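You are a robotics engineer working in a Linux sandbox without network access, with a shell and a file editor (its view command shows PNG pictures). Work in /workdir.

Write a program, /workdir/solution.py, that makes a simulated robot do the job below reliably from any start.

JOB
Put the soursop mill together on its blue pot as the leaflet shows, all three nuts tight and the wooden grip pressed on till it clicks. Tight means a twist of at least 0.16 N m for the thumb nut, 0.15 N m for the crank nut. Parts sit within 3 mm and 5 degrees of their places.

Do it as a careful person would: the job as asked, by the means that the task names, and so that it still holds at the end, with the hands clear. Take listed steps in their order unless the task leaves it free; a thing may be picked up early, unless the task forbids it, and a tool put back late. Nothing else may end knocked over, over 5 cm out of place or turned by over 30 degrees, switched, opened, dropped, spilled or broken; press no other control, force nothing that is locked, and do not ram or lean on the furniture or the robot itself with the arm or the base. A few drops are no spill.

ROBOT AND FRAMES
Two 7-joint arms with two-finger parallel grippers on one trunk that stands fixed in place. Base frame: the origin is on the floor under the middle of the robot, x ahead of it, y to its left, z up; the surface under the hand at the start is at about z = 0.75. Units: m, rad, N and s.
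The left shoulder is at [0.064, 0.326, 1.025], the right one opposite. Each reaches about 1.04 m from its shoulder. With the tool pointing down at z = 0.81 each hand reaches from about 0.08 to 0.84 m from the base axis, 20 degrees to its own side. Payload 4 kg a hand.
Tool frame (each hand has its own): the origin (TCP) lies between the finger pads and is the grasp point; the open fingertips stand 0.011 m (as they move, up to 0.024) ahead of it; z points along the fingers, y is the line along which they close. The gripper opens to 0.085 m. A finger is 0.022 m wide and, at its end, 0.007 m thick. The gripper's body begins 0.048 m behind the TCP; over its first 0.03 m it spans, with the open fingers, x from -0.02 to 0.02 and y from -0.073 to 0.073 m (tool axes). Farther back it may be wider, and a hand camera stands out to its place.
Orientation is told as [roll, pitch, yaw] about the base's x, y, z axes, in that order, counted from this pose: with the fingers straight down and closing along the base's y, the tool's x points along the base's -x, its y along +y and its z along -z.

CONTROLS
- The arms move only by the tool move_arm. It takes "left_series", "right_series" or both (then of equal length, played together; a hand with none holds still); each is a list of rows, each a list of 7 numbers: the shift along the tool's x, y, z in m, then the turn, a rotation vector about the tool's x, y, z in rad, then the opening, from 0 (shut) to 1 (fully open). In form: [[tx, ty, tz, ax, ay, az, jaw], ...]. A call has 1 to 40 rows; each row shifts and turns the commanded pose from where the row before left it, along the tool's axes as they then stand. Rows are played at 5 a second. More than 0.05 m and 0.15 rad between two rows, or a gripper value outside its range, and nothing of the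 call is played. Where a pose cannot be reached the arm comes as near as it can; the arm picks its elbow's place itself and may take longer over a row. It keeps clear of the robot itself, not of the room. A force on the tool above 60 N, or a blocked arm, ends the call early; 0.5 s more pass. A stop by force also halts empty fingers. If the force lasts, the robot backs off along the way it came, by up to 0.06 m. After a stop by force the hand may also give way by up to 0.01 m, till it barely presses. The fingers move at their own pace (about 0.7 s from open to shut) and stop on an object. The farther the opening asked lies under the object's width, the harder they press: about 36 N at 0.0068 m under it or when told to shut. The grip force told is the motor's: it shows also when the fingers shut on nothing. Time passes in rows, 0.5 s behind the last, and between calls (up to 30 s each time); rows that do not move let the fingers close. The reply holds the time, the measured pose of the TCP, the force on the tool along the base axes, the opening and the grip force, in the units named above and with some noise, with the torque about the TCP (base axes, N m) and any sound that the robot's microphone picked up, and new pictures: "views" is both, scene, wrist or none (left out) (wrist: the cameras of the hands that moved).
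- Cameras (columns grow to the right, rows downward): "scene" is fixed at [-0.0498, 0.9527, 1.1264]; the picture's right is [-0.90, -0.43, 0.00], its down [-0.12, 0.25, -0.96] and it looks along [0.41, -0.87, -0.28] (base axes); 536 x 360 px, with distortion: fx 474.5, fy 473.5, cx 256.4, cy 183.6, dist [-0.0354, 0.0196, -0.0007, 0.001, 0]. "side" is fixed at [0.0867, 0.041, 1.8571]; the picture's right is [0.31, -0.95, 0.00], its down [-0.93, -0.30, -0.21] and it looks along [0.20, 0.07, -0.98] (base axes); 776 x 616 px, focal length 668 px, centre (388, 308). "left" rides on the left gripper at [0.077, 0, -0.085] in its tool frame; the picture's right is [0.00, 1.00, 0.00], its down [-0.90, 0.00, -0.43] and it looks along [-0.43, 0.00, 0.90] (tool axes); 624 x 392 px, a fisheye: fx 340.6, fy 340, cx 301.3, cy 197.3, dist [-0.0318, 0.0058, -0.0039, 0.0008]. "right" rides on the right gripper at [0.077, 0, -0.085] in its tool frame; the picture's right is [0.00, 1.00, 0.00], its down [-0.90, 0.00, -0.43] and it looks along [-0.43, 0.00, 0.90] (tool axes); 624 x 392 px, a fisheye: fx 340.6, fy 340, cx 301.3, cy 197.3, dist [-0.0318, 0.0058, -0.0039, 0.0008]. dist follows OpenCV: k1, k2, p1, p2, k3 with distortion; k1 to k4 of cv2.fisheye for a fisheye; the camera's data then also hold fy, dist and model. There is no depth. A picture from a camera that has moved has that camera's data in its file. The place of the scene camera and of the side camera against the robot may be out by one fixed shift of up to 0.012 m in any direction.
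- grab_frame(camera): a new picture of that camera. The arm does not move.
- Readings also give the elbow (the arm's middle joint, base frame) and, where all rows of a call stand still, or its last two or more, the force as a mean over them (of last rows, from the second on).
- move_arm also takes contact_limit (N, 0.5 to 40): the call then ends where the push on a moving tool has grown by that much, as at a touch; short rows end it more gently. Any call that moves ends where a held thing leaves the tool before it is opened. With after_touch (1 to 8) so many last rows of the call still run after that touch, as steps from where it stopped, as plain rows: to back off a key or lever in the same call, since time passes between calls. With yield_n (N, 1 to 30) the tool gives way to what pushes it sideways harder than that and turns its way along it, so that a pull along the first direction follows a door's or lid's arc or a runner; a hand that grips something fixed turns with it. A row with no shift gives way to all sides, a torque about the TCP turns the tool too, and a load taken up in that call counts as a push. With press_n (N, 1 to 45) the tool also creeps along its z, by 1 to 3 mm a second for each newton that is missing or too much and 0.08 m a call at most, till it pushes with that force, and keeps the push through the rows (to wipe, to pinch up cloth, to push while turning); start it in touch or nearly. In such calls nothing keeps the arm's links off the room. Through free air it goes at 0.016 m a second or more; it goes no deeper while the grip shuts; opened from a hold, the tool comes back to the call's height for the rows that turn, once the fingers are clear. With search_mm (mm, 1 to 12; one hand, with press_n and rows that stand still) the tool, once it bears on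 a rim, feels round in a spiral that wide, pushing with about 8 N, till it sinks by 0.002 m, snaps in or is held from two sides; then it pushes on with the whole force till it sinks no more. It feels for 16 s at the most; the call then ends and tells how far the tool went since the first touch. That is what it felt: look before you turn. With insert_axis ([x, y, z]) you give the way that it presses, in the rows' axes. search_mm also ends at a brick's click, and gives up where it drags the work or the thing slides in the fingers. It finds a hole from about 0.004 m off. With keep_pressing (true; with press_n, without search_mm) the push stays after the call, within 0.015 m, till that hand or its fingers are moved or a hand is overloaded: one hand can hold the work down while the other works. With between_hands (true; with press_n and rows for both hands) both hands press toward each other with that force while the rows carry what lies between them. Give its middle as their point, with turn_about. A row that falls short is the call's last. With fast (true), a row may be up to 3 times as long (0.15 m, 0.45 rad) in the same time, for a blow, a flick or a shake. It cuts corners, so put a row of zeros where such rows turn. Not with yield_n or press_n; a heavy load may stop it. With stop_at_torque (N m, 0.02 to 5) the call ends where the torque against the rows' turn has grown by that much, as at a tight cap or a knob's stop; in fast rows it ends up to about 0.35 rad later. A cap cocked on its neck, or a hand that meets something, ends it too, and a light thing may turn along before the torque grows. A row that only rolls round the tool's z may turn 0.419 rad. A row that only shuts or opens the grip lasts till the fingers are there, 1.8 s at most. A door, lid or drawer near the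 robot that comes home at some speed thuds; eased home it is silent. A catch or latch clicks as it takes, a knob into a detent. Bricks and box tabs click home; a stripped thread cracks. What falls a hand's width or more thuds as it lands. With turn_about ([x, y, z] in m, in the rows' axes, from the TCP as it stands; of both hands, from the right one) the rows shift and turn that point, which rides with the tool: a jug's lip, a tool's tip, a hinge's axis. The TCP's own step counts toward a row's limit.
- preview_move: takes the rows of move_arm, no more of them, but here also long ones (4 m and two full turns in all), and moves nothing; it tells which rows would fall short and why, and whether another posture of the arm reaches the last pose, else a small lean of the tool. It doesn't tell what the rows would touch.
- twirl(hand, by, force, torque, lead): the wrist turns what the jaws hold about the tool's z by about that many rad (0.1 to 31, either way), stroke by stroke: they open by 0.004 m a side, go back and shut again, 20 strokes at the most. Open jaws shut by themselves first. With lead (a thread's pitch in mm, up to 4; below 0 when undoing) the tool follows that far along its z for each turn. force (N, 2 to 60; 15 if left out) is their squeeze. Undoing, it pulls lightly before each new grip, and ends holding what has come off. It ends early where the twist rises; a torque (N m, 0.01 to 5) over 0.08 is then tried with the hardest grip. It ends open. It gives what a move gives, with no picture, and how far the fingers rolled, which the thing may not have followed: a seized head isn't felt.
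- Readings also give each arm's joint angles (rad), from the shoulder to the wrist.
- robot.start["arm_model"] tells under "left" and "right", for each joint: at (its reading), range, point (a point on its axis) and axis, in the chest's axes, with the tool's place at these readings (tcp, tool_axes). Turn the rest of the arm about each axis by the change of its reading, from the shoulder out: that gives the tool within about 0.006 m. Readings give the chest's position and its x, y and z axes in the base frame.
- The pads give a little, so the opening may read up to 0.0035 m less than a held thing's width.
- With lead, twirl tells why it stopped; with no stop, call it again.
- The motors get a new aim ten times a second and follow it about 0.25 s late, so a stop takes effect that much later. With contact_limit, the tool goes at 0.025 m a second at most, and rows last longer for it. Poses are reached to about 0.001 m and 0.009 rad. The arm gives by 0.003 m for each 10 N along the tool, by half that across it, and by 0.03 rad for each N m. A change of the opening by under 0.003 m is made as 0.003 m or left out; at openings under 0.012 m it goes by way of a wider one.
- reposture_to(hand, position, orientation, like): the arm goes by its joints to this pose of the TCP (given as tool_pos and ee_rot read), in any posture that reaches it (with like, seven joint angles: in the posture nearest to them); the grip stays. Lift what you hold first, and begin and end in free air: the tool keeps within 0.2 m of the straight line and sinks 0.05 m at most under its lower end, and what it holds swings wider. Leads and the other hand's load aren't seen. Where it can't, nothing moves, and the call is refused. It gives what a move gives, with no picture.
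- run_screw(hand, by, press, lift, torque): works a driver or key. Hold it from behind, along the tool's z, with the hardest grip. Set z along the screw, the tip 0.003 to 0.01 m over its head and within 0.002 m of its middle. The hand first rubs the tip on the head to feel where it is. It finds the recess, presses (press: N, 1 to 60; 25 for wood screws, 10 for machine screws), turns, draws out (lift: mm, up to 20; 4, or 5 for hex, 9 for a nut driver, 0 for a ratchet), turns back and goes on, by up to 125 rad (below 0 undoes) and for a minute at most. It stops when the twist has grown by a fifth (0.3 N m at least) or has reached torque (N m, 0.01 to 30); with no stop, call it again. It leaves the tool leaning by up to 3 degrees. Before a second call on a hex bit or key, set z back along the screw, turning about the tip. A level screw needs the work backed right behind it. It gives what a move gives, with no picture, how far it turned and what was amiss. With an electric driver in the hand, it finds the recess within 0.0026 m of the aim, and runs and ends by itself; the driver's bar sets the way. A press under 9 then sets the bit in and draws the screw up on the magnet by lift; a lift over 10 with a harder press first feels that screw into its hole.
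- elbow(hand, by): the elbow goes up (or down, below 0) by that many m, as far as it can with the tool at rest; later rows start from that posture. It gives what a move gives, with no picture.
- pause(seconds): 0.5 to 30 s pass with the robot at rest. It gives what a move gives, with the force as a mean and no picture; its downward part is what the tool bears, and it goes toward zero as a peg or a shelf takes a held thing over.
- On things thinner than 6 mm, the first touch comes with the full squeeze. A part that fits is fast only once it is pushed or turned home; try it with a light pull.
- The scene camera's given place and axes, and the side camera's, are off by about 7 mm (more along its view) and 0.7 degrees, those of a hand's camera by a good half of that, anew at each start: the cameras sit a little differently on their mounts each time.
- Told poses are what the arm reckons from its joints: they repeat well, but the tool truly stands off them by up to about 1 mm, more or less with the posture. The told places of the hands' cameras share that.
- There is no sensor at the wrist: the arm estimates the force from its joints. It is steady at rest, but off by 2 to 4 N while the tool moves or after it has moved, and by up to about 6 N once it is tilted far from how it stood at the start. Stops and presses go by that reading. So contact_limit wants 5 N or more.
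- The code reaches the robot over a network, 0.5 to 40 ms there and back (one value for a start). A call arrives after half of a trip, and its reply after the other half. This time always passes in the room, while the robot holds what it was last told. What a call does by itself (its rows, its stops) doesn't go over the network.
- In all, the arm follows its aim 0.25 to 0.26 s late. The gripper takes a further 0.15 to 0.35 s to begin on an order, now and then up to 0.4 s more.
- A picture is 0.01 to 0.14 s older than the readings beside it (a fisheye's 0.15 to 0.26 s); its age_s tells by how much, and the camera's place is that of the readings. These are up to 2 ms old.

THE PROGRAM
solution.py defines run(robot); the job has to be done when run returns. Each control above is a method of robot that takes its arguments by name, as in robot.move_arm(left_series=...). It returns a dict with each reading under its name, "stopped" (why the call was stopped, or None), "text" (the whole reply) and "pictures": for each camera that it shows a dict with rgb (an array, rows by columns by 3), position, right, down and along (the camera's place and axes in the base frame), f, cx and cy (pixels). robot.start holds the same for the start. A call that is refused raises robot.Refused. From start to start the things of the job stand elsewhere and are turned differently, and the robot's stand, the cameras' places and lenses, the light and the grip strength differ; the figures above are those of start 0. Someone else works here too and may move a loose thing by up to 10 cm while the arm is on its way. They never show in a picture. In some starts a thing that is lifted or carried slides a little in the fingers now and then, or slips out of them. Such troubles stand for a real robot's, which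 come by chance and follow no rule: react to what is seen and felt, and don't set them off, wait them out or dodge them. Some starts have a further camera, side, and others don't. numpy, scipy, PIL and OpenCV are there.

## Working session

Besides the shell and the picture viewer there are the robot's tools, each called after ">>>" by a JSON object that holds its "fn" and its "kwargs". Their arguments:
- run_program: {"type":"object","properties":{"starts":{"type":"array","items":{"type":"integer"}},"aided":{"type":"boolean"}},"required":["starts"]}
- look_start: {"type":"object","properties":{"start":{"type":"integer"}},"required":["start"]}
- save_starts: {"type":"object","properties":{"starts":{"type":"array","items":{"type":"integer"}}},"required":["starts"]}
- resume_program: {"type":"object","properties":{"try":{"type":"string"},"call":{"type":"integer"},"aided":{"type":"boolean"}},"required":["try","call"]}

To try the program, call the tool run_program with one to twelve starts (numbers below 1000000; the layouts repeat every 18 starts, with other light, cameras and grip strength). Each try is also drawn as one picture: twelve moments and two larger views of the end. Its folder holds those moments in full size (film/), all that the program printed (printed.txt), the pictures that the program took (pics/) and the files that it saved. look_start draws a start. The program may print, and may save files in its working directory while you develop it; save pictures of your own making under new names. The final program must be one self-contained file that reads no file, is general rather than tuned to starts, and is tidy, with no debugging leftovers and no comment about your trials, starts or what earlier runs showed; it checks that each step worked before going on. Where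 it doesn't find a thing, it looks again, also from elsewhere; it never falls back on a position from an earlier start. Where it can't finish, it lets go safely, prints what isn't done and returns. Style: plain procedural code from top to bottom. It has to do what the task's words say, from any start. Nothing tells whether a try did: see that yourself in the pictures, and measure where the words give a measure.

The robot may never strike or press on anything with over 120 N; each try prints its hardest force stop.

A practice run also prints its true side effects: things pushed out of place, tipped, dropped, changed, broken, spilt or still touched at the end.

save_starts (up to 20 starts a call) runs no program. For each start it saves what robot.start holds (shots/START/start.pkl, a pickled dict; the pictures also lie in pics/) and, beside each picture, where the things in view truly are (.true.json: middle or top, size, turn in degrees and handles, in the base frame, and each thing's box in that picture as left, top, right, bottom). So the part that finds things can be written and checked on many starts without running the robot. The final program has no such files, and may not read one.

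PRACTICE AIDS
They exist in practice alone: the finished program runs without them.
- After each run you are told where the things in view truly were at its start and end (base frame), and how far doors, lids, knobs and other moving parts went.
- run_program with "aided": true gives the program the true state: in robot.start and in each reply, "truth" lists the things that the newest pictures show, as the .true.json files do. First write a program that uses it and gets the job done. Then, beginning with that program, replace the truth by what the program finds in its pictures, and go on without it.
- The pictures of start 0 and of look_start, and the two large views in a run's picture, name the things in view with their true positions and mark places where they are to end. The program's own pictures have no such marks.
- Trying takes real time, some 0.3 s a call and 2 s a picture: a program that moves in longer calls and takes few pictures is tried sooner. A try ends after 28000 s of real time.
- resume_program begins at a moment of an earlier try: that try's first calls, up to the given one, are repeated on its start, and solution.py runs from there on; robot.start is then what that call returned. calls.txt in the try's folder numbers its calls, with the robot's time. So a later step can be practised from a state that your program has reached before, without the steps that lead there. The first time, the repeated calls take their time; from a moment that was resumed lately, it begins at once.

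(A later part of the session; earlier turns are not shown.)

```bash
cd /workdir && wc -l src/*.py && ls runs | tail -30
```

```text
   95 src/a_head.py
  100 src/b_shape.py
   68 src/c_parts.py
   77 src/d_vision.py
   62 src/e_fit.py
  373 src/f_arm.py
   90 src/g_look.py
  316 src/h_find.py
  236 src/i_grasp.py
  365 src/j_steps.py
 1782 total
018_start41
018_start42
019_start45
019_start46
019_start47
019_start48
019_start49
019_start50
019_start51
019_start52
019_start53
019_start57
020_start45
020_start46
020_start49
020_start57
021_start49
022_start49
023_start57
024_start57
025_start49
026_start57
027_start57
028_start49
029_start57
030_start57
031_start45
031_start49
032_start49
033_start49
```

```bash
cd /workdir && cat src/j_steps.py
```

```text
# ---------------------------------------------------------------- the steps of the leaflet

SNUG, TIGHT = 0.1, 0.28
FASTENED = ("first thumb nut", "second thumb nut", "crank nut", "grip")
THREAD = 0.0055  # how far over its seat a nut comes to rest on the start of its thread


def handy_direction():
    """The way for the crank to point in which the left hand holds it best."""
    return azimuth(S.places["pot"][:3, 3] - shoulder("left")) + np.radians(110)


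def seat_of(name):
    """The pose at which the part is to sit, going by what is known of the mill."""
    _, parent, offset = SEATS[name]
    yaw = handy_direction() if name in ("hopper", "rotor") else azimuth(S.places[parent][:3, 0])
    return pose(apply(S.places[parent], np.array(offset) * MM), UP * (yaw - 0.09 * (name == "hopper")))


def hand_for(name):
    """The hand on whose side the part is laid out, unless its seat is too far for that one."""
    hand, seat = SEATS[name][0], seat_of(name)[:3, 3]
    own, others = (np.hypot(*(seat - shoulder(h))[:2]) for h in (hand, other(hand)))
    return other(hand) if "thumb nut" in name and own > max(others, 0.66) else hand


def ways_to_sit(name, seat):
    """(cost, pose)s: the seat, turned in each way that comes to the same. The crank is to point at the left hand."""
    count = 2 if name in ("hopper", "rotor", "bar", "crank") else 24
    ways = [spun(seat, angle) for angle in np.arange(count) * 2 * np.pi / count]
    return [(0.0, T) for T in ways if name != "crank" or T[:3, 0] @ heading(handy_direction()) > 0]


def rise_for(name, seat):
    """How high over its seat the part is clear of the mill."""
    points = obstacles(name)
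    beneath = np.linalg.norm(points[:, :2] - seat[:2, 3], axis=1) < max(PARTS[name].radius + 0.02, 0.085 * (seat[2, 3] < 0.86))
    return points[beneath, 2].max() - seat[2, 3] + 0.02


def screens(*left_out):
    return [(PARTS[name], S.places[name]) for name in S.mounted if name not in left_out]


def move_mill(change):
    for name in ["pot"] + S.mounted:
        S.places[name] = change @ S.places[name]


def follow_mill(views):
    """Measure where the mill stands now; returns whether the views show it near its known place."""
    base, sight = ("hopper", "hopper") if S.mounted else ("pot", "rim")
    T = fit(sight, S.places[base], views, [0.005, 0.005, 0.0002, 0.001, 0.001, 0.01], (12, 10, 8, 6, 5, 4, 3, 2, 1.5, 1),
            screens(base))
    if match(sight, T, views, screens(base)) < 0.22:
        return False
    move_mill(T @ inv(S.places[base]))
    if S.mounted:
        base, sight = ("bar", "bar") if "bar" in S.mounted else ("hopper", "ears")
        T = fit(sight, best_spin(sight, S.places[base], views, screens(base)), views, [0.0002] * 5 + [0.03], screens=screens(base))
        change = turned(np.eye(4), UP * turn_of(T @ inv(S.places[base]))[2], S.places["hopper"][:3, 3])
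        move_mill(change)
    return True


def find_mill(hand):
    """Look for the mill from high above, after it has been moved."""
    base = "hopper" if S.mounted else "pot"
    old = S.places[base]
    views = look_at(hand, old[:3, 3], [(yaw, 0.3) for yaw in (2.2, np.pi, 4.1)], 0.36)
    if not views:
        raise Trouble("the mill cannot be seen")
    starts = [T for x in (-0.08, 0, 0.08) for y in (-0.08, 0, 0.08)
              for T in best_shifted(PARTS[base], [shifted(spun(old, a), [x, y, 0]) for a in np.radians(range(-40, 41, 8))],
                                    views, 0.006, 0.042, [0], 1)]
    T = max((fit(base, T, views, [0.01, 0.01, 1e-4, 1e-4, 1e-4, 0.1], (6, 4, 3, 2, 1.5, 1)) for T in starts),
            key=lambda T: match(base, T, views))
    if match(base, T, views) < 0.2:
        raise Trouble("the mill was not found")
    move_mill(T @ inv(old))


def view_seat(hand, name):
    """Views from three sides of where the part is to sit."""
    for again in range(3):
        point = seat_of(name)[:3, 3]
        views = circle(hand, np.r_[point[:2], max(point[2], 0.845)], 0.2 if point[2] < 0.87 else 0.16)
        if len(views) > 1 and follow_mill(views) and np.linalg.norm(seat_of(name)[:3, 3] - point) < 0.015:
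            return views
        find_mill(hand)
    raise Trouble(f"the seat of the {name} was not made out")


def measure_seat(name, views):
    """Fit the very thing that the part is to go onto; returns the seat."""
    if name == "rotor":
        S.places["sieve"] = fit("sieve", S.places["sieve"], views, [0.002, 0.002, 0.0003, 0.002, 0.002, 0.001],
                                screens=screens("sieve"))
    if name == "crank":
        S.places["rotor"] = fit("rotor", best_spin("rotor", S.places["rotor"], views, screens("rotor"), 88), views,
                                [0.001, 0.001, 0.0003, 0.01, 0.01, 0.05], screens=screens("rotor"))
    if name in ("spring", "bush", "bar", "crank"):
        S.places["rotor"] = fit("shaft", S.places["rotor"], views, [0.001, 0.001, 0.0003, 0.02, 0.02, 0.01],
                                (6, 4, 3, 2, 1.5, 1, 1), screens("rotor"), about=UP * 0.015)
    if name == "bar":
        S.places["hopper"] = fit("ears", S.places["hopper"], views, [0.001, 0.001, 0.0003, 0.001, 0.001, 0.02], screens=screens())
    if name in ("crank nut", "grip"):
        S.places["crank"] = fit("crank", best_spin("crank", S.places["crank"], views, screens("crank"), 40), views,
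                                [0.001, 0.001, 0.001, 0.02, 0.05, 0.05], (6, 4, 3, 2, 1.5, 1, 1), screens("crank"), about=(0, 0, 0))
    if "thumb nut" in name:
        return fit("stud", seat_of(name), views, [0.0015, 0.0015, 0.0002, 0.001, 0.001, 0.001], (8, 6, 4, 3, 2, 1.5, 1, 1))
    return seat_of(name)


def seen_on_seat(name, seat, views):
    """(match, pose) of the part on its seat or, if it has to be driven home, a little over that."""
    slack, hiding = [0.002, 0.002, 0.002, 0.04, 0.08 if name == "crank" else 0.04, 0.03], screens(name)
    starts = [shifted(seat, UP * up) for up in ((0, 0.005, 0.01) if name in FASTENED else (0,))]
    if name in ("hopper", "rotor", "crank", "crank nut"):
        starts = [best_spin(name, T, views, hiding, {"crank": 180, "crank nut": 30}.get(name, 90)) for T in starts]
    found = [fit(name, T, views, slack, (8, 6, 4, 3, 2, 1.5, 1, 1), hiding, about=(0, 0, 0)) for T in starts]
    return max(((match(name, T, views, hiding), T) for T in found), key=lambda x: x[0])


def thread_on(hand, start, goal, allowed_short, lever=None):
    """Lower the held part from start to the goal. Where it catches, lift it a little and try beside that spot."""
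    glide(hand, carrying(hand, start), 0.02)
    short = lower(hand, goal, 0.002 if gap(start, goal) > 0.04 else 0.0012)
    for count in range(1, 16):
        if short < allowed_short:
            return
        aside = heading(2.4 * count) * (0.5 + 0.12 * count) * MM
        twist = UP * (count % 3 - 1) * (count > 3) * 0.0008 / lever if lever else UP * 0
        share = min((short + 0.004) / (start[2, 3] - goal[2, 3]), 1.0)
        over, under = (turned(shifted(T, aside), twist, T[:3, 3])
                       for T in (shifted(goal, share * (start[:3, 3] - goal[:3, 3])), goal))
        move(hand, shifted(S.aim[hand], UP * 0.004))
        glide(hand, carrying(hand, over))
        short = lower(hand, under)
    if short >= allowed_short:
        raise Trouble(f"the {S.held[hand].name} does not go down onto its seat")


def bring(hand, name, seat):
    """Fetch the part and lower it as far as it goes by its own weight."""
    S.mounted = [part for part in S.mounted if part != name]
    rise, ways = rise_for(name, seat), ways_to_sit(name, seat)
    fetch(hand, name, ways, rise)
    load = S.held[hand]
    goal = best_goal(hand, name, load.pose, load.width, ways, rise - 0.002)
    if goal is None:
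        raise Trouble(f"the {name} cannot be brought over its seat")
    go(hand, carrying(hand, shifted(goal, UP * rise)))
    view = look(hand)
    if not inspect(hand, view):
        raise Trouble(f"the {name} has slid in the fingers")
    base, sight = ("hopper", "hopper") if S.mounted else ("pot", "rim")
    if match(sight, S.places[base], [without(view, [(name, view.tool @ load.pose)])], screens(base), 2.5) < 0.2:
        raise Trouble("the mill has been moved")
    start = shifted(goal, UP * {"hopper": 0.03, "sieve": 0.02, "rotor": 0.017, "grip": 0.022}.get(name, 0.014))
    if name in ("spring", "bush", "bar", "crank"):
        start = pose(apply(S.places["rotor"], UP * 0.105), goal[:3, :3])
    if name == "bar":
        midway = pose(apply(S.places["rotor"], UP * 0.077), goal[:3, :3])
        thread_on(hand, start, midway, 0.001)
        start = shifted(goal, UP * 0.0195)
    allowed_short = {"hopper": 0.004, "spring": 0.008, "bush": 0.008, "grip": 0.0175}.get(name, 0.003 + THREAD * ("nut" in name))
    thread_on(hand, start, goal, allowed_short, {"bar": STUD, "crank": 0.01}.get(name))
    S.places[name] = tool(hand) @ load.pose if name in FASTENED else goal
    S.mounted.append(name)


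def straddle(hand, tips, width, yaws=np.pi + np.radians([0, 45, -45, 90, -90])):
    """Set the open fingers upright round a thing of this width, with their tips down to a point."""
    prepare(hand, width + 0.014)
    for yaw in yaws:
        goal = down_at(tips + UP * reach_of_tips(width), yaw)
        high = posture(hand, shifted(goal, UP * 0.04))
        if high and follow(hand, high[1], goal) is not None:
            go(hand, shifted(goal, UP * 0.04))
            if move(hand, goal, 0.004, contact_limit=8) and gap(tool(hand), goal) > 0.002:
                raise Trouble(f"the {hand} fingers met something on the mill")
            return
    raise Trouble(f"the {hand} hand cannot reach over the mill")


def turn_crank(angle, width, height):
    """Lead the crank round by its pin or its grip, which has this width at this height."""
    crank = S.places["crank"]
    park("right")
    straddle("left", apply(crank, [PIN, 0, height]), width, azimuth(crank[:3, 0]) + np.array([np.pi, 0]))
    set_opening("left", 0)
    start = S.aim["left"]
    play("left", [turned(start, UP * a, crank[:3, 3]) for a in np.linspace(0, angle, 4 + int(abs(angle) / 0.06))[1:]])
    for name in {"rotor", "crank", "crank nut", "grip"} & set(S.mounted):
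        S.places[name] = turned(S.places[name], UP * angle, crank[:3, 3])
    let_go("left")


def hold_crank(hand):
    """Set the fingers loosely round the crank's free end, so that the rotor cannot turn."""
    prepare(hand, 0.045)
    crank, points, options = levelled(S.places["crank"]), obstacles("crank"), []
    for lean in np.radians([65, 55]):
        for spin in np.radians([0, 10, -10, 20, -20]):
            T = (crank @ pose([0.05, 0, 0.005], UP * (np.pi + spin)) @ DOWN @ pose(turn=(0, -lean, 0))
                 @ pose(-UP * reach_of_tips(0.024)))
            before = clearance(T, 0.045, points) > 0.002 and posture(hand, backed(T, 0.07))
            if before and way_is_clear(hand, [backed(T, 0.07)]) and follow(hand, before[1], T) is not None:
                options.append((before[0] + 4 * abs(spin) - 3 * lean, T))
    if not options:
        raise Trouble("the crank cannot be held")
    T = min(options, key=lambda option: option[0])[1]
    go(hand, backed(T, 0.07))
    glide(hand, backed(T, 0.025))
    if move(hand, T, 0.004, contact_limit=8) and gap(tool(hand), T) > 0.003:
        raise Trouble("the fingers met something at the crank")
    set_opening(hand, 0.024)


def screw_down(hand, name, seat):
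    """Run the nut between the fingers down its thread and tighten it."""
    height = tool(hand)[2, 3]
    lowest, snug = height - (S.places[name][2, 3] - seat[2, 3]) - 0.0005, False
    for _ in range(9):
        stroke = dict(by=1.0, force=40, torque=TIGHT) if snug else dict(by=15, torque=SNUG)
        reply = note(S.robot.twirl(hand=hand, lead=1.0, **stroke))
        lose_aim(hand)
        S.opening[hand], stopped = width_of(hand), reply["stopped"] or ""
        if "nothing" in stopped:
            S.mounted.remove(name)
            del S.places[name]
            raise Trouble(f"the {name} fell off its thread")
        height = max(height - reply["fingers rolled"] / (2 * np.pi) * MM, lowest)
        glide(hand, down_at([*tool(hand)[:2, 3], height], azimuth(-tool(hand)[:3, 0])))
        if snug and "torque asked for" in stopped:
            return S.fast.append(name)
        snug = snug or bool(stopped)
    raise Trouble(f"the {name} does not come tight")


def tighten(hand, name, seat):
    """Tighten a nut that is held on its thread, or stands on it."""
    load, width = S.held[hand], GRASPS[name][0].width
    if load and (np.linalg.norm(load.pose[:2, 3]) > 0.0015 or tilt(load.pose) < np.pi - 0.04):
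        let_go(hand)
    if not S.held[hand]:
        straddle(hand, apply(S.places[name], UP * 0.005), width)
    S.held[hand] = None
    if name == "crank nut":
        hold_crank(other(hand))
    screw_down(hand, name, seat)
    if name == "crank nut":
        let_go(other(hand), 0.016)
    let_go(hand)


def press_grip(hand, seat):
    """Press the grip onto its pin, harder and harder until it clicks: in the fingers if it is held, else with their tips."""
    if S.held[hand]:
        goal, limits = carrying(hand, shifted(seat, -UP * 0.012)), (15, 25)
    else:
        park(hand)
        hand, limits = other(hand), (20, 30, 40)
        straddle(hand, apply(S.places["grip"], UP * 0.048), 0)
        set_opening(hand, 0)
        goal = shifted(S.aim[hand], -UP * (S.places["grip"][2, 3] - seat[2, 3] + 0.04))
    S.held[hand] = None
    for limit in limits:
        if not S.clicked:
            move(hand, goal, 0.002, contact_limit=limit)
    if S.clicked or limit == 40:
        S.fast.append("grip")
    let_go(hand)


def advance(name):
    """Look at the part's seat and do what is still lacking there; returns whether nothing was."""
    hand = hand_for(name)
    views = view_seat(hand, name)
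    seat = measure_seat(name, views)
    score, T = seen_on_seat(name, seat, views)
    S.before = S.before or SimpleNamespace(score=score, views=views)
    aside, above = np.linalg.norm(T[:2, 3] - seat[:2, 3]), T[2, 3] - seat[2, 3]
    there = score > max(0.25, S.before.score + 0.1) and aside < 0.003 and tilt(T) < np.radians(12 if name == "crank" else 7)
    if there:
        S.mounted += [name] * (name not in S.mounted)
        level = name in ("hopper", "sieve", "bar")
        S.places[name] = pose([*T[:2, 3], seat[2, 3]], UP * azimuth(T[:3, 0])) if level else T
        if -0.004 < above < 0.0025 and (name in S.fast or name not in FASTENED):
            return True
    S.clicked = False
    askew = wrap(handy_direction() - azimuth(S.places["crank"][:3, 0])) if name == "crank nut" else 0
    if abs(askew) > np.radians(20):
        turn_crank(np.clip(askew, -1.2, 1.2), 0.008, 0.018)
        return False
    if not (there and name in FASTENED):
        bring(hand, name, seat)
    if "nut" in name:
        tighten(hand, name, seat)
    elif name == "grip":
        press_grip(hand, seat)
    else:
        let_go(hand)
    return False


def line_up():
    """Look whether the crank lies along the bar, as in the leaflet, and turn it if not; returns whether it did."""
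    S.places["grip"] = measure_seat("grip", view_seat("left", "grip"))
    askew = wrap(azimuth(S.places["bar"][:3, 0]) - azimuth(S.places["crank"][:3, 0]), np.pi)
    if abs(askew) < np.radians(3):
        return True
    turn_crank(askew, GRASPS["grip"][0].width, 0.025)
    return False


def withdraw():
    """Bring both hands into free air, and set down what they still hold."""
    for hand in HANDS[::-1]:
        rest()
        lose_aim(hand)
        load = S.held[hand]
        if load:
            move(hand, shifted(S.aim[hand], UP * np.clip(0.94 - (tool(hand) @ load.pose)[2, 3], 0, 0.12)), 0.01)
            set_down(hand, free_places(load.name, [hand], levelled(tool(hand) @ load.pose)))
        elif not way_is_clear(hand, [tool(hand)]):
            set_opening(hand, width_of(hand) + 0.01)
            move(hand, backed(S.aim[hand], 0.06), 0.01)


def lay_down(hand):
    """Lower what the hand still holds onto whatever is beneath it, and let go."""
    move(hand, shifted(S.aim[hand], UP * (TABLE - tool(hand)[2, 3])), 0.004, contact_limit=6)
    let_go(hand)


def attempt(step, *arguments):
    """Do a step, after leaving behind what went wrong in the last; None if it goes wrong itself."""
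    try:
        if S.troubled:
            withdraw()
        S.troubled = False
        return step(*arguments)
    except Trouble as trouble:
        print(f"Trouble: {trouble}.")
        S.troubled = True


def run(robot):
    begin(robot)
    lacking = list(SEATS)
    if any(attempt(look_round) for _ in range(2)):
        for name in ("grip", "spring"):
            any(attempt(stand_up, name) for _ in range(4))
        while lacking and any(attempt(advance, lacking[0]) for _ in range(8)):
            lacking, S.before = lacking[1:], None
    if not lacking and not any(attempt(line_up) for _ in range(4)):
        lacking.append("crank along the bar")
    for hand in HANDS:
        attempt(park, hand)
        if S.held[hand]:
            S.troubled = False
            attempt(lay_down, hand)
    print(f"Not done: {', '.join(lacking)}." if lacking else "The mill is together.")
```

```bash
cd /workdir && cat tmp/dev.py && echo ------- && cat tmp/x5.py && echo ------- && cat tmp/x4.py && cat mk.sh && cat tmp/ed.py
```

```text
# ---- development harness
import pickle,os,sys,time,json,traceback,builtins
np.set_printoptions(precision=2,suppress=True,linewidth=200)
D=SimpleNamespace(calls=0,fits=[],log=None,t0=time.time(),quiet=0,truth={},last={},lastlook=0)
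def log(*a):
    if D.log is None: D.log=open('log.txt','a')
    builtins.print(f'[{D.calls} {float(S.now.get("clock",0)) if hasattr(S,"now") else 0:.0f}s]',*a,file=D.log,flush=True)
def print(*a): builtins.print(*a); log('PRINT',*a)
NAMES={'enamel catch pot':'pot','mill hopper':'hopper','sieve disc':'sieve','red paddle rotor':'rotor','coil spring':'spring','brass bush':'bush','bridge bar':'bar','crank arm':'crank','crank nut':'crank nut','wooden crank grip':'grip','thumb nut':'thumb nut'}
class Proxy:
    def __init__(s,r): s.r=r; s.Refused=r.Refused; s.start=r.start
    def __getattr__(s,k):
        def f(**kw):
            try: rep=getattr(s.r,k)(**kw)
            except s.Refused as e: log('REFUSED',k,e); raise
            D.calls+=1; D.last=rep
            if rep.get('truth'): D.truth=rep['truth']
            t=rep.get('text','')
            extra=[l for l in t.split('\n') if l.strip() and not l.startswith(('clock','left_','right_','chest','picture','truth','left joints','right joints','stopped in row'))]
            hand=kw.get('hand') or ('left' if 'left_series' in kw else 'right')
            with open('trace.txt','a') as h:
                if hand+'_tool_pos' in rep: h.write(f'{D.calls} {rep["clock"]} {k} {hand} {len(kw.get(hand+"_series",[]))} {np.array(rep[hand+"_tool_pos"])*1000} {np.degrees(rep[hand+"_ee_rot"])} F{np.array(rep[hand+"_wrist_force"])} T{np.array(rep[hand+"_torque"])} w{rep[hand+"_grip_width"]*1000:.1f} {kw.get("contact_limit","")} {(rep.get("stopped") or "")[:40]}\n')
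            if k!='grab_frame' and (rep.get('stopped') or extra): log(k,{a:(round(b,2) if isinstance(b,float) else b) for a,b in kw.items() if 'series' not in a and a not in('views','like','position','orientation')},'|',(rep.get('stopped') or '')[:110],'|',' / '.join(extra)[:400])
            return rep
        return f
def show(T): return f'{(T[:3,3]*1000).round(1)} tilt {np.degrees(tilt(T)):.1f}@{np.degrees(azimuth(T[:3,2])):.0f} yaw {np.degrees(azimuth(T[:3,0])):.1f}'
def vs_truth(name,T):
    c=apply(T,PARTS[name].middle); L=[t for t in D.truth if NAMES.get(t['name'])==name.replace('first ','').replace('second ','')]
    if not L: return ''
    t=min(L,key=lambda t:np.linalg.norm(c-t['centre'])); return f'TRUE-ME {((t["centre"]-c)*1000).round(1)} tilt {t["tilt"]} yaw {t["yaw"]}'
_look=look
def look(hand):
    v=_look(hand); v.id=(os.getcwd(),D.calls,hand); v.width=float(reading(hand,'grip_width')); D.lastlook=D.calls
    with open('views.pkl','ab') as f: pickle.dump(dict(id=v.id,width=v.width,reading=tool(hand),aim=S.aim[hand],held=S.held[hand],mount=S.mount[hand],places=dict(S.places),mounted=list(S.mounted),truth=D.last.get('truth'),**{k:getattr(v,k) for k in('tool','focal','centre','dist')},rgb=v.rgb.astype(np.uint8)),f)
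    return v
def keep(name,T,views):
    with open('fits.pkl','ab') as f: pickle.dump((D.calls,name,T,[(v.id,v.pose) for v in views]),f)
_fit=fit
def fit(name,start,views,slack,*a,**k):
    T=_fit(name,start,views,slack,*a,**k)
    if not D.quiet:
        sc=k.get('screens',a[1] if len(a)>1 else ())
        log('  fit',name,[v.id[1] for v in views],show(T),'d',((T[:3,3]-start[:3,3])*1000).round(1),'m',np.array([match(name,T,[v],sc) for v in views]),vs_truth(name,T) if T[2,3]>0.5 else '')
        keep(name,T,views)
    return T
def wrap_fn(name,before=None,after=None,quiet=0):
    f=globals()[name]
    def g(*a,**k):
        if before: before(*a,**k)
        D.quiet+=quiet
        try: r=f(*a,**k)
        finally: D.quiet-=quiet
        if after: after(r,*a,**k)
        return r
    globals()[name]=g
def _rec(r,name,views,point,reach):
    if not D.quiet: log('  recognise',name,[v.id[1] for v in views],f'{r[0]:.2f}',show(r[1]),vs_truth(name,r[1])); keep(name,r[1],views)
wrap_fn('recognise',after=_rec,quiet=1)
wrap_fn('find_fittings',quiet=1)
wrap_fn('find_mill',before=lambda *a:log('FIND MILL'),quiet=1)
wrap_fn('take_stock',after=lambda r,v,*a:log('stock',[x.id[1] for x in v],{n:(middle_of(n)*1000).round().astype(int).tolist()+[round(np.degrees(tilt(S.places[n])))] if n in S.places else None for n in SEATS if n not in S.mounted}),quiet=1)
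wrap_fn('take',before=lambda h,n,g,o:log('take',h,n,f'lean {np.degrees(np.pi-tilt(g.pose)):.0f} tooltilt {np.degrees(np.pi-tilt(S.places[n]@g.pose)):.0f} cost {g.cost:.1f} room {(o-g.width)*1000:.0f}'),after=lambda r,h,n,g,o:log('  taken',f'pinch {S.held[h].width*1000:.1f} now {width_of(h)*1000:.1f} off plan',(S.held[h].pose[:3,3]-inv(g.pose)[:3,3])*1000))
wrap_fn('lower',after=lambda r,h,g,*a,**k:log('  lower',S.held[h].name,f'short {r*1000:.1f}',((tool(h)@S.held[h].pose)[:2,3]*1000).round(1),'F',reading(h,'wrist_force')))
wrap_fn('set_down',before=lambda h,p:log('set_down',h,S.held[h].name))
def _sos(r,n,seat,v):
    log('onseat',n,f'score {r[0]:.2f} off',((r[1][:3,3]-seat[:3,3])*1000).round(1),f'tilt {np.degrees(tilt(r[1])):.1f} yaw {np.degrees(azimuth(r[1][:3,0])):.1f} seat',show(seat),vs_truth(n,r[1])); keep(n,r[1],v)
wrap_fn('seen_on_seat',after=_sos,quiet=1)
def _sih(r,n,start,v,*a):
    log('  inhand',n,v.id[1],f'score {r[1]:.2f} px {r[2]:.1f} d',((r[0][:3,3]-start[:3,3])*1000).round(1),np.degrees(turn_of(r[0]@inv(start))).round(1)); keep(n,v.tool@r[0],[v])
wrap_fn('seen_in_hand',after=_sih,quiet=1)
wrap_fn('hold_crank',before=lambda h:log('FENCE'))
wrap_fn('turn_crank',before=lambda a,*r:log(f'TURN{np.degrees(a):.1f}'))
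wrap_fn('straddle',before=lambda *a:log('STRADDLE'))
wrap_fn('press_grip',after=lambda r,h,s:log('PRESSED',S.clicked))
wrap_fn('detour',after=lambda r,h,g:log('DETOUR',r))
def checkpoint(tag):
    import resource
    st={k:v for k,v in vars(S).items() if k!='robot'}
    if S.before: st['before']=SimpleNamespace(score=S.before.score,views=[SimpleNamespace(**{k:x for k,x in vars(v).items() if k not in('smooth','edges')}) for v in S.before.views])
    st['now']={k:v for k,v in S.now.items() if k!='pictures'}
    pickle.dump((D.calls,st),open(f'cp_{tag}.pkl','wb')); log('CHECKPOINT',tag,f'real {time.time()-D.t0:.0f} cpu {time.process_time():.0f} rss {resource.getrusage(0).ru_maxrss//1024}')
wrap_fn('line_up',before=lambda:checkpoint(f'{D.calls}_line_up'))
wrap_fn('advance',before=lambda n:checkpoint(f'{D.calls}_{n.replace(" ","_")}'))
_run=run
def run(robot):
    try: _run(Proxy(robot))
    except Exception: log(traceback.format_exc()); raise
    finally: checkpoint('end')
def restore(robot,path):
    D.calls,st=pickle.load(open('/workdir/runs/'+path,'rb')); vars(S).update(st); S.robot=robot; S.samples={h:0 for h in HANDS}; D.t0=time.time()
    S.now.update({k:v for k,v in robot.start.items() if k.startswith(('left_','right_','clock'))})
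    for v in (S.before.views if S.before else ()): v.smooth=cv2.GaussianBlur(v.rgb.astype(np.float32),(0,0),0.6); v.edges=edge_directions(v.smooth)
-------
def state(tag,h='right'):
    look(h); t={x['name']:x for x in D.truth}
    g=lambda n:t.get(n,{'yaw':np.nan,'tilt':np.nan,'centre':[0,0,0]})
    r,a,n,hp=g('red paddle rotor'),g('crank arm'),g('crank nut'),g('mill hopper')
    c=lambda x:(np.array(x['centre'])*1000).round().astype(int).tolist()
    log('STATE',tag,f"hop {hp['yaw']:.0f}{c(hp)[:2]} rotor {r['yaw']:.0f}/t{r['tilt']} crank {a['yaw']:.0f}/t{a['tilt']}/z{c(a)[2]} off {wrap(a['yaw']-r['yaw'],90):.0f} nut-rotor {(n['yaw']-r['yaw'])%360:.0f} {c(n)} FL",reading('left','wrist_force'))
def tw(**k):
    hand='right'; height=tool(hand)[2,3]
    reply=note(S.robot.twirl(hand=hand,lead=1.0,**k)); lose_aim(hand); S.opening[hand]=width_of(hand)
    glide(hand,down_at([*tool(hand)[:2,3],height-reply['fingers rolled']/(2*np.pi)*MM],azimuth(-tool(hand)[:3,0])))
    state(f"{k} rolled {np.degrees(reply['fingers rolled']):.0f} {(reply['stopped'] or '')[:30]}"); return reply['stopped']
def back(deg,steps):
    set_opening('right',0); rest()
    for i in range(steps):
        move('right',spun(S.aim['right'],-np.radians(deg))); rest(); state(f'back {deg*(i+1)} T{reading("right","torque")[2]:.2f}')
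    set_opening('right',0.042); rest()
def regrip():
    set_opening('left',0.03); rest(1); set_opening('left',0); rest(); state('regripped')
def wedge(deg):
    c=levelled(S.places['crank']); move('left',turned(S.aim['left'],c[:3,1]*np.radians(deg),c[:3,3]),0.002); rest(); state(f'wedge {deg}')
-------
START=int(os.getcwd().split('start')[-1]) if 'start' in os.getcwd() else 0
def state(tag,h='right'):
    look(h); t={x['name']:x for x in D.truth}
    g=lambda n:t.get(n,{'yaw':np.nan,'tilt':np.nan,'centre':[0,0,0]})
    r,a,n,hp=g('red paddle rotor'),g('crank arm'),g('crank nut'),g('mill hopper')
    log('STATE',tag,f"hop {hp['yaw']:.0f} rotor {r['yaw']:.0f}/t{r['tilt']} crank {a['yaw']:.0f}/t{a['tilt']}/z{a['centre'][2]*1000:.0f} off {wrap(a['yaw']-r['yaw'],90):.0f} nut-rotor {(n['yaw']-r['yaw'])%360:.0f} z{n['centre'][2]*1000:.0f}")
class Done(Exception): pass
_adv=advance
def advance(name): return True if 'thumb' in name else _adv(name)
def stand_up(name): return True
def screw_down(hand,name,seat):
    if START%3==1: set_opening(other(hand),0)
    height=tool(hand)[2,3]; lowest=height-(S.places[name][2,3]-seat[2,3])-0.0005; total=0; state('start')
    def tw(**k):
        nonlocal height,total
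        reply=note(S.robot.twirl(hand=hand,lead=1.0,**k)); lose_aim(hand); S.opening[hand]=width_of(hand); total+=reply['fingers rolled']
        height=max(height-reply['fingers rolled']/(2*np.pi)*MM,lowest)
        glide(hand,down_at([*tool(hand)[:2,3],height],azimuth(-tool(hand)[:3,0])))
        state(f"{k} rolled {np.degrees(reply['fingers rolled']):.0f} total {total:.1f} {(reply['stopped'] or '')[:30]}"); return reply['stopped']
    for by in (1.5,1.5,3,12,12,2,2):
        tw(by=by,torque=0.1)
    checkpoint('near')
    for i in range(14):
        if tw(by=0.8,torque=0.06): break
    for tq in (0.1,0.15,0.2,0.28,0.28):
        tw(by=0.6,torque=tq,force=40)
    let_go(other(hand),0.016); state('freed'); checkpoint('tight'); raise Done()
_run2=run
def run(robot):
    try: _run2(robot)
    except Done: pass
cd /workdir && cat tmp/dev.py "$@" > tmp/extra.py && python3 build.py tmp/extra.py && python3 -c "import solution"
def sub(f,a,b,n=1):
    f='/workdir/src/'+[x for x in __import__('os').listdir('/workdir/src') if x[0]==f][0] if len(f)==1 else f
    s=open(f).read(); assert s.count(a)>=1,(f,a); open(f,'w').write(s.replace(a,b) if n==0 else s.replace(a,b,n))
def cut(f,a,b,new):
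    f='/workdir/src/'+[x for x in __import__('os').listdir('/workdir/src') if x[0]==f][0] if len(f)==1 else f
    s=open(f).read(); i=s.index(a); j=s.index(b,i) if b else len(s); open(f,'w').write(s[:i]+new+s[j:])
```

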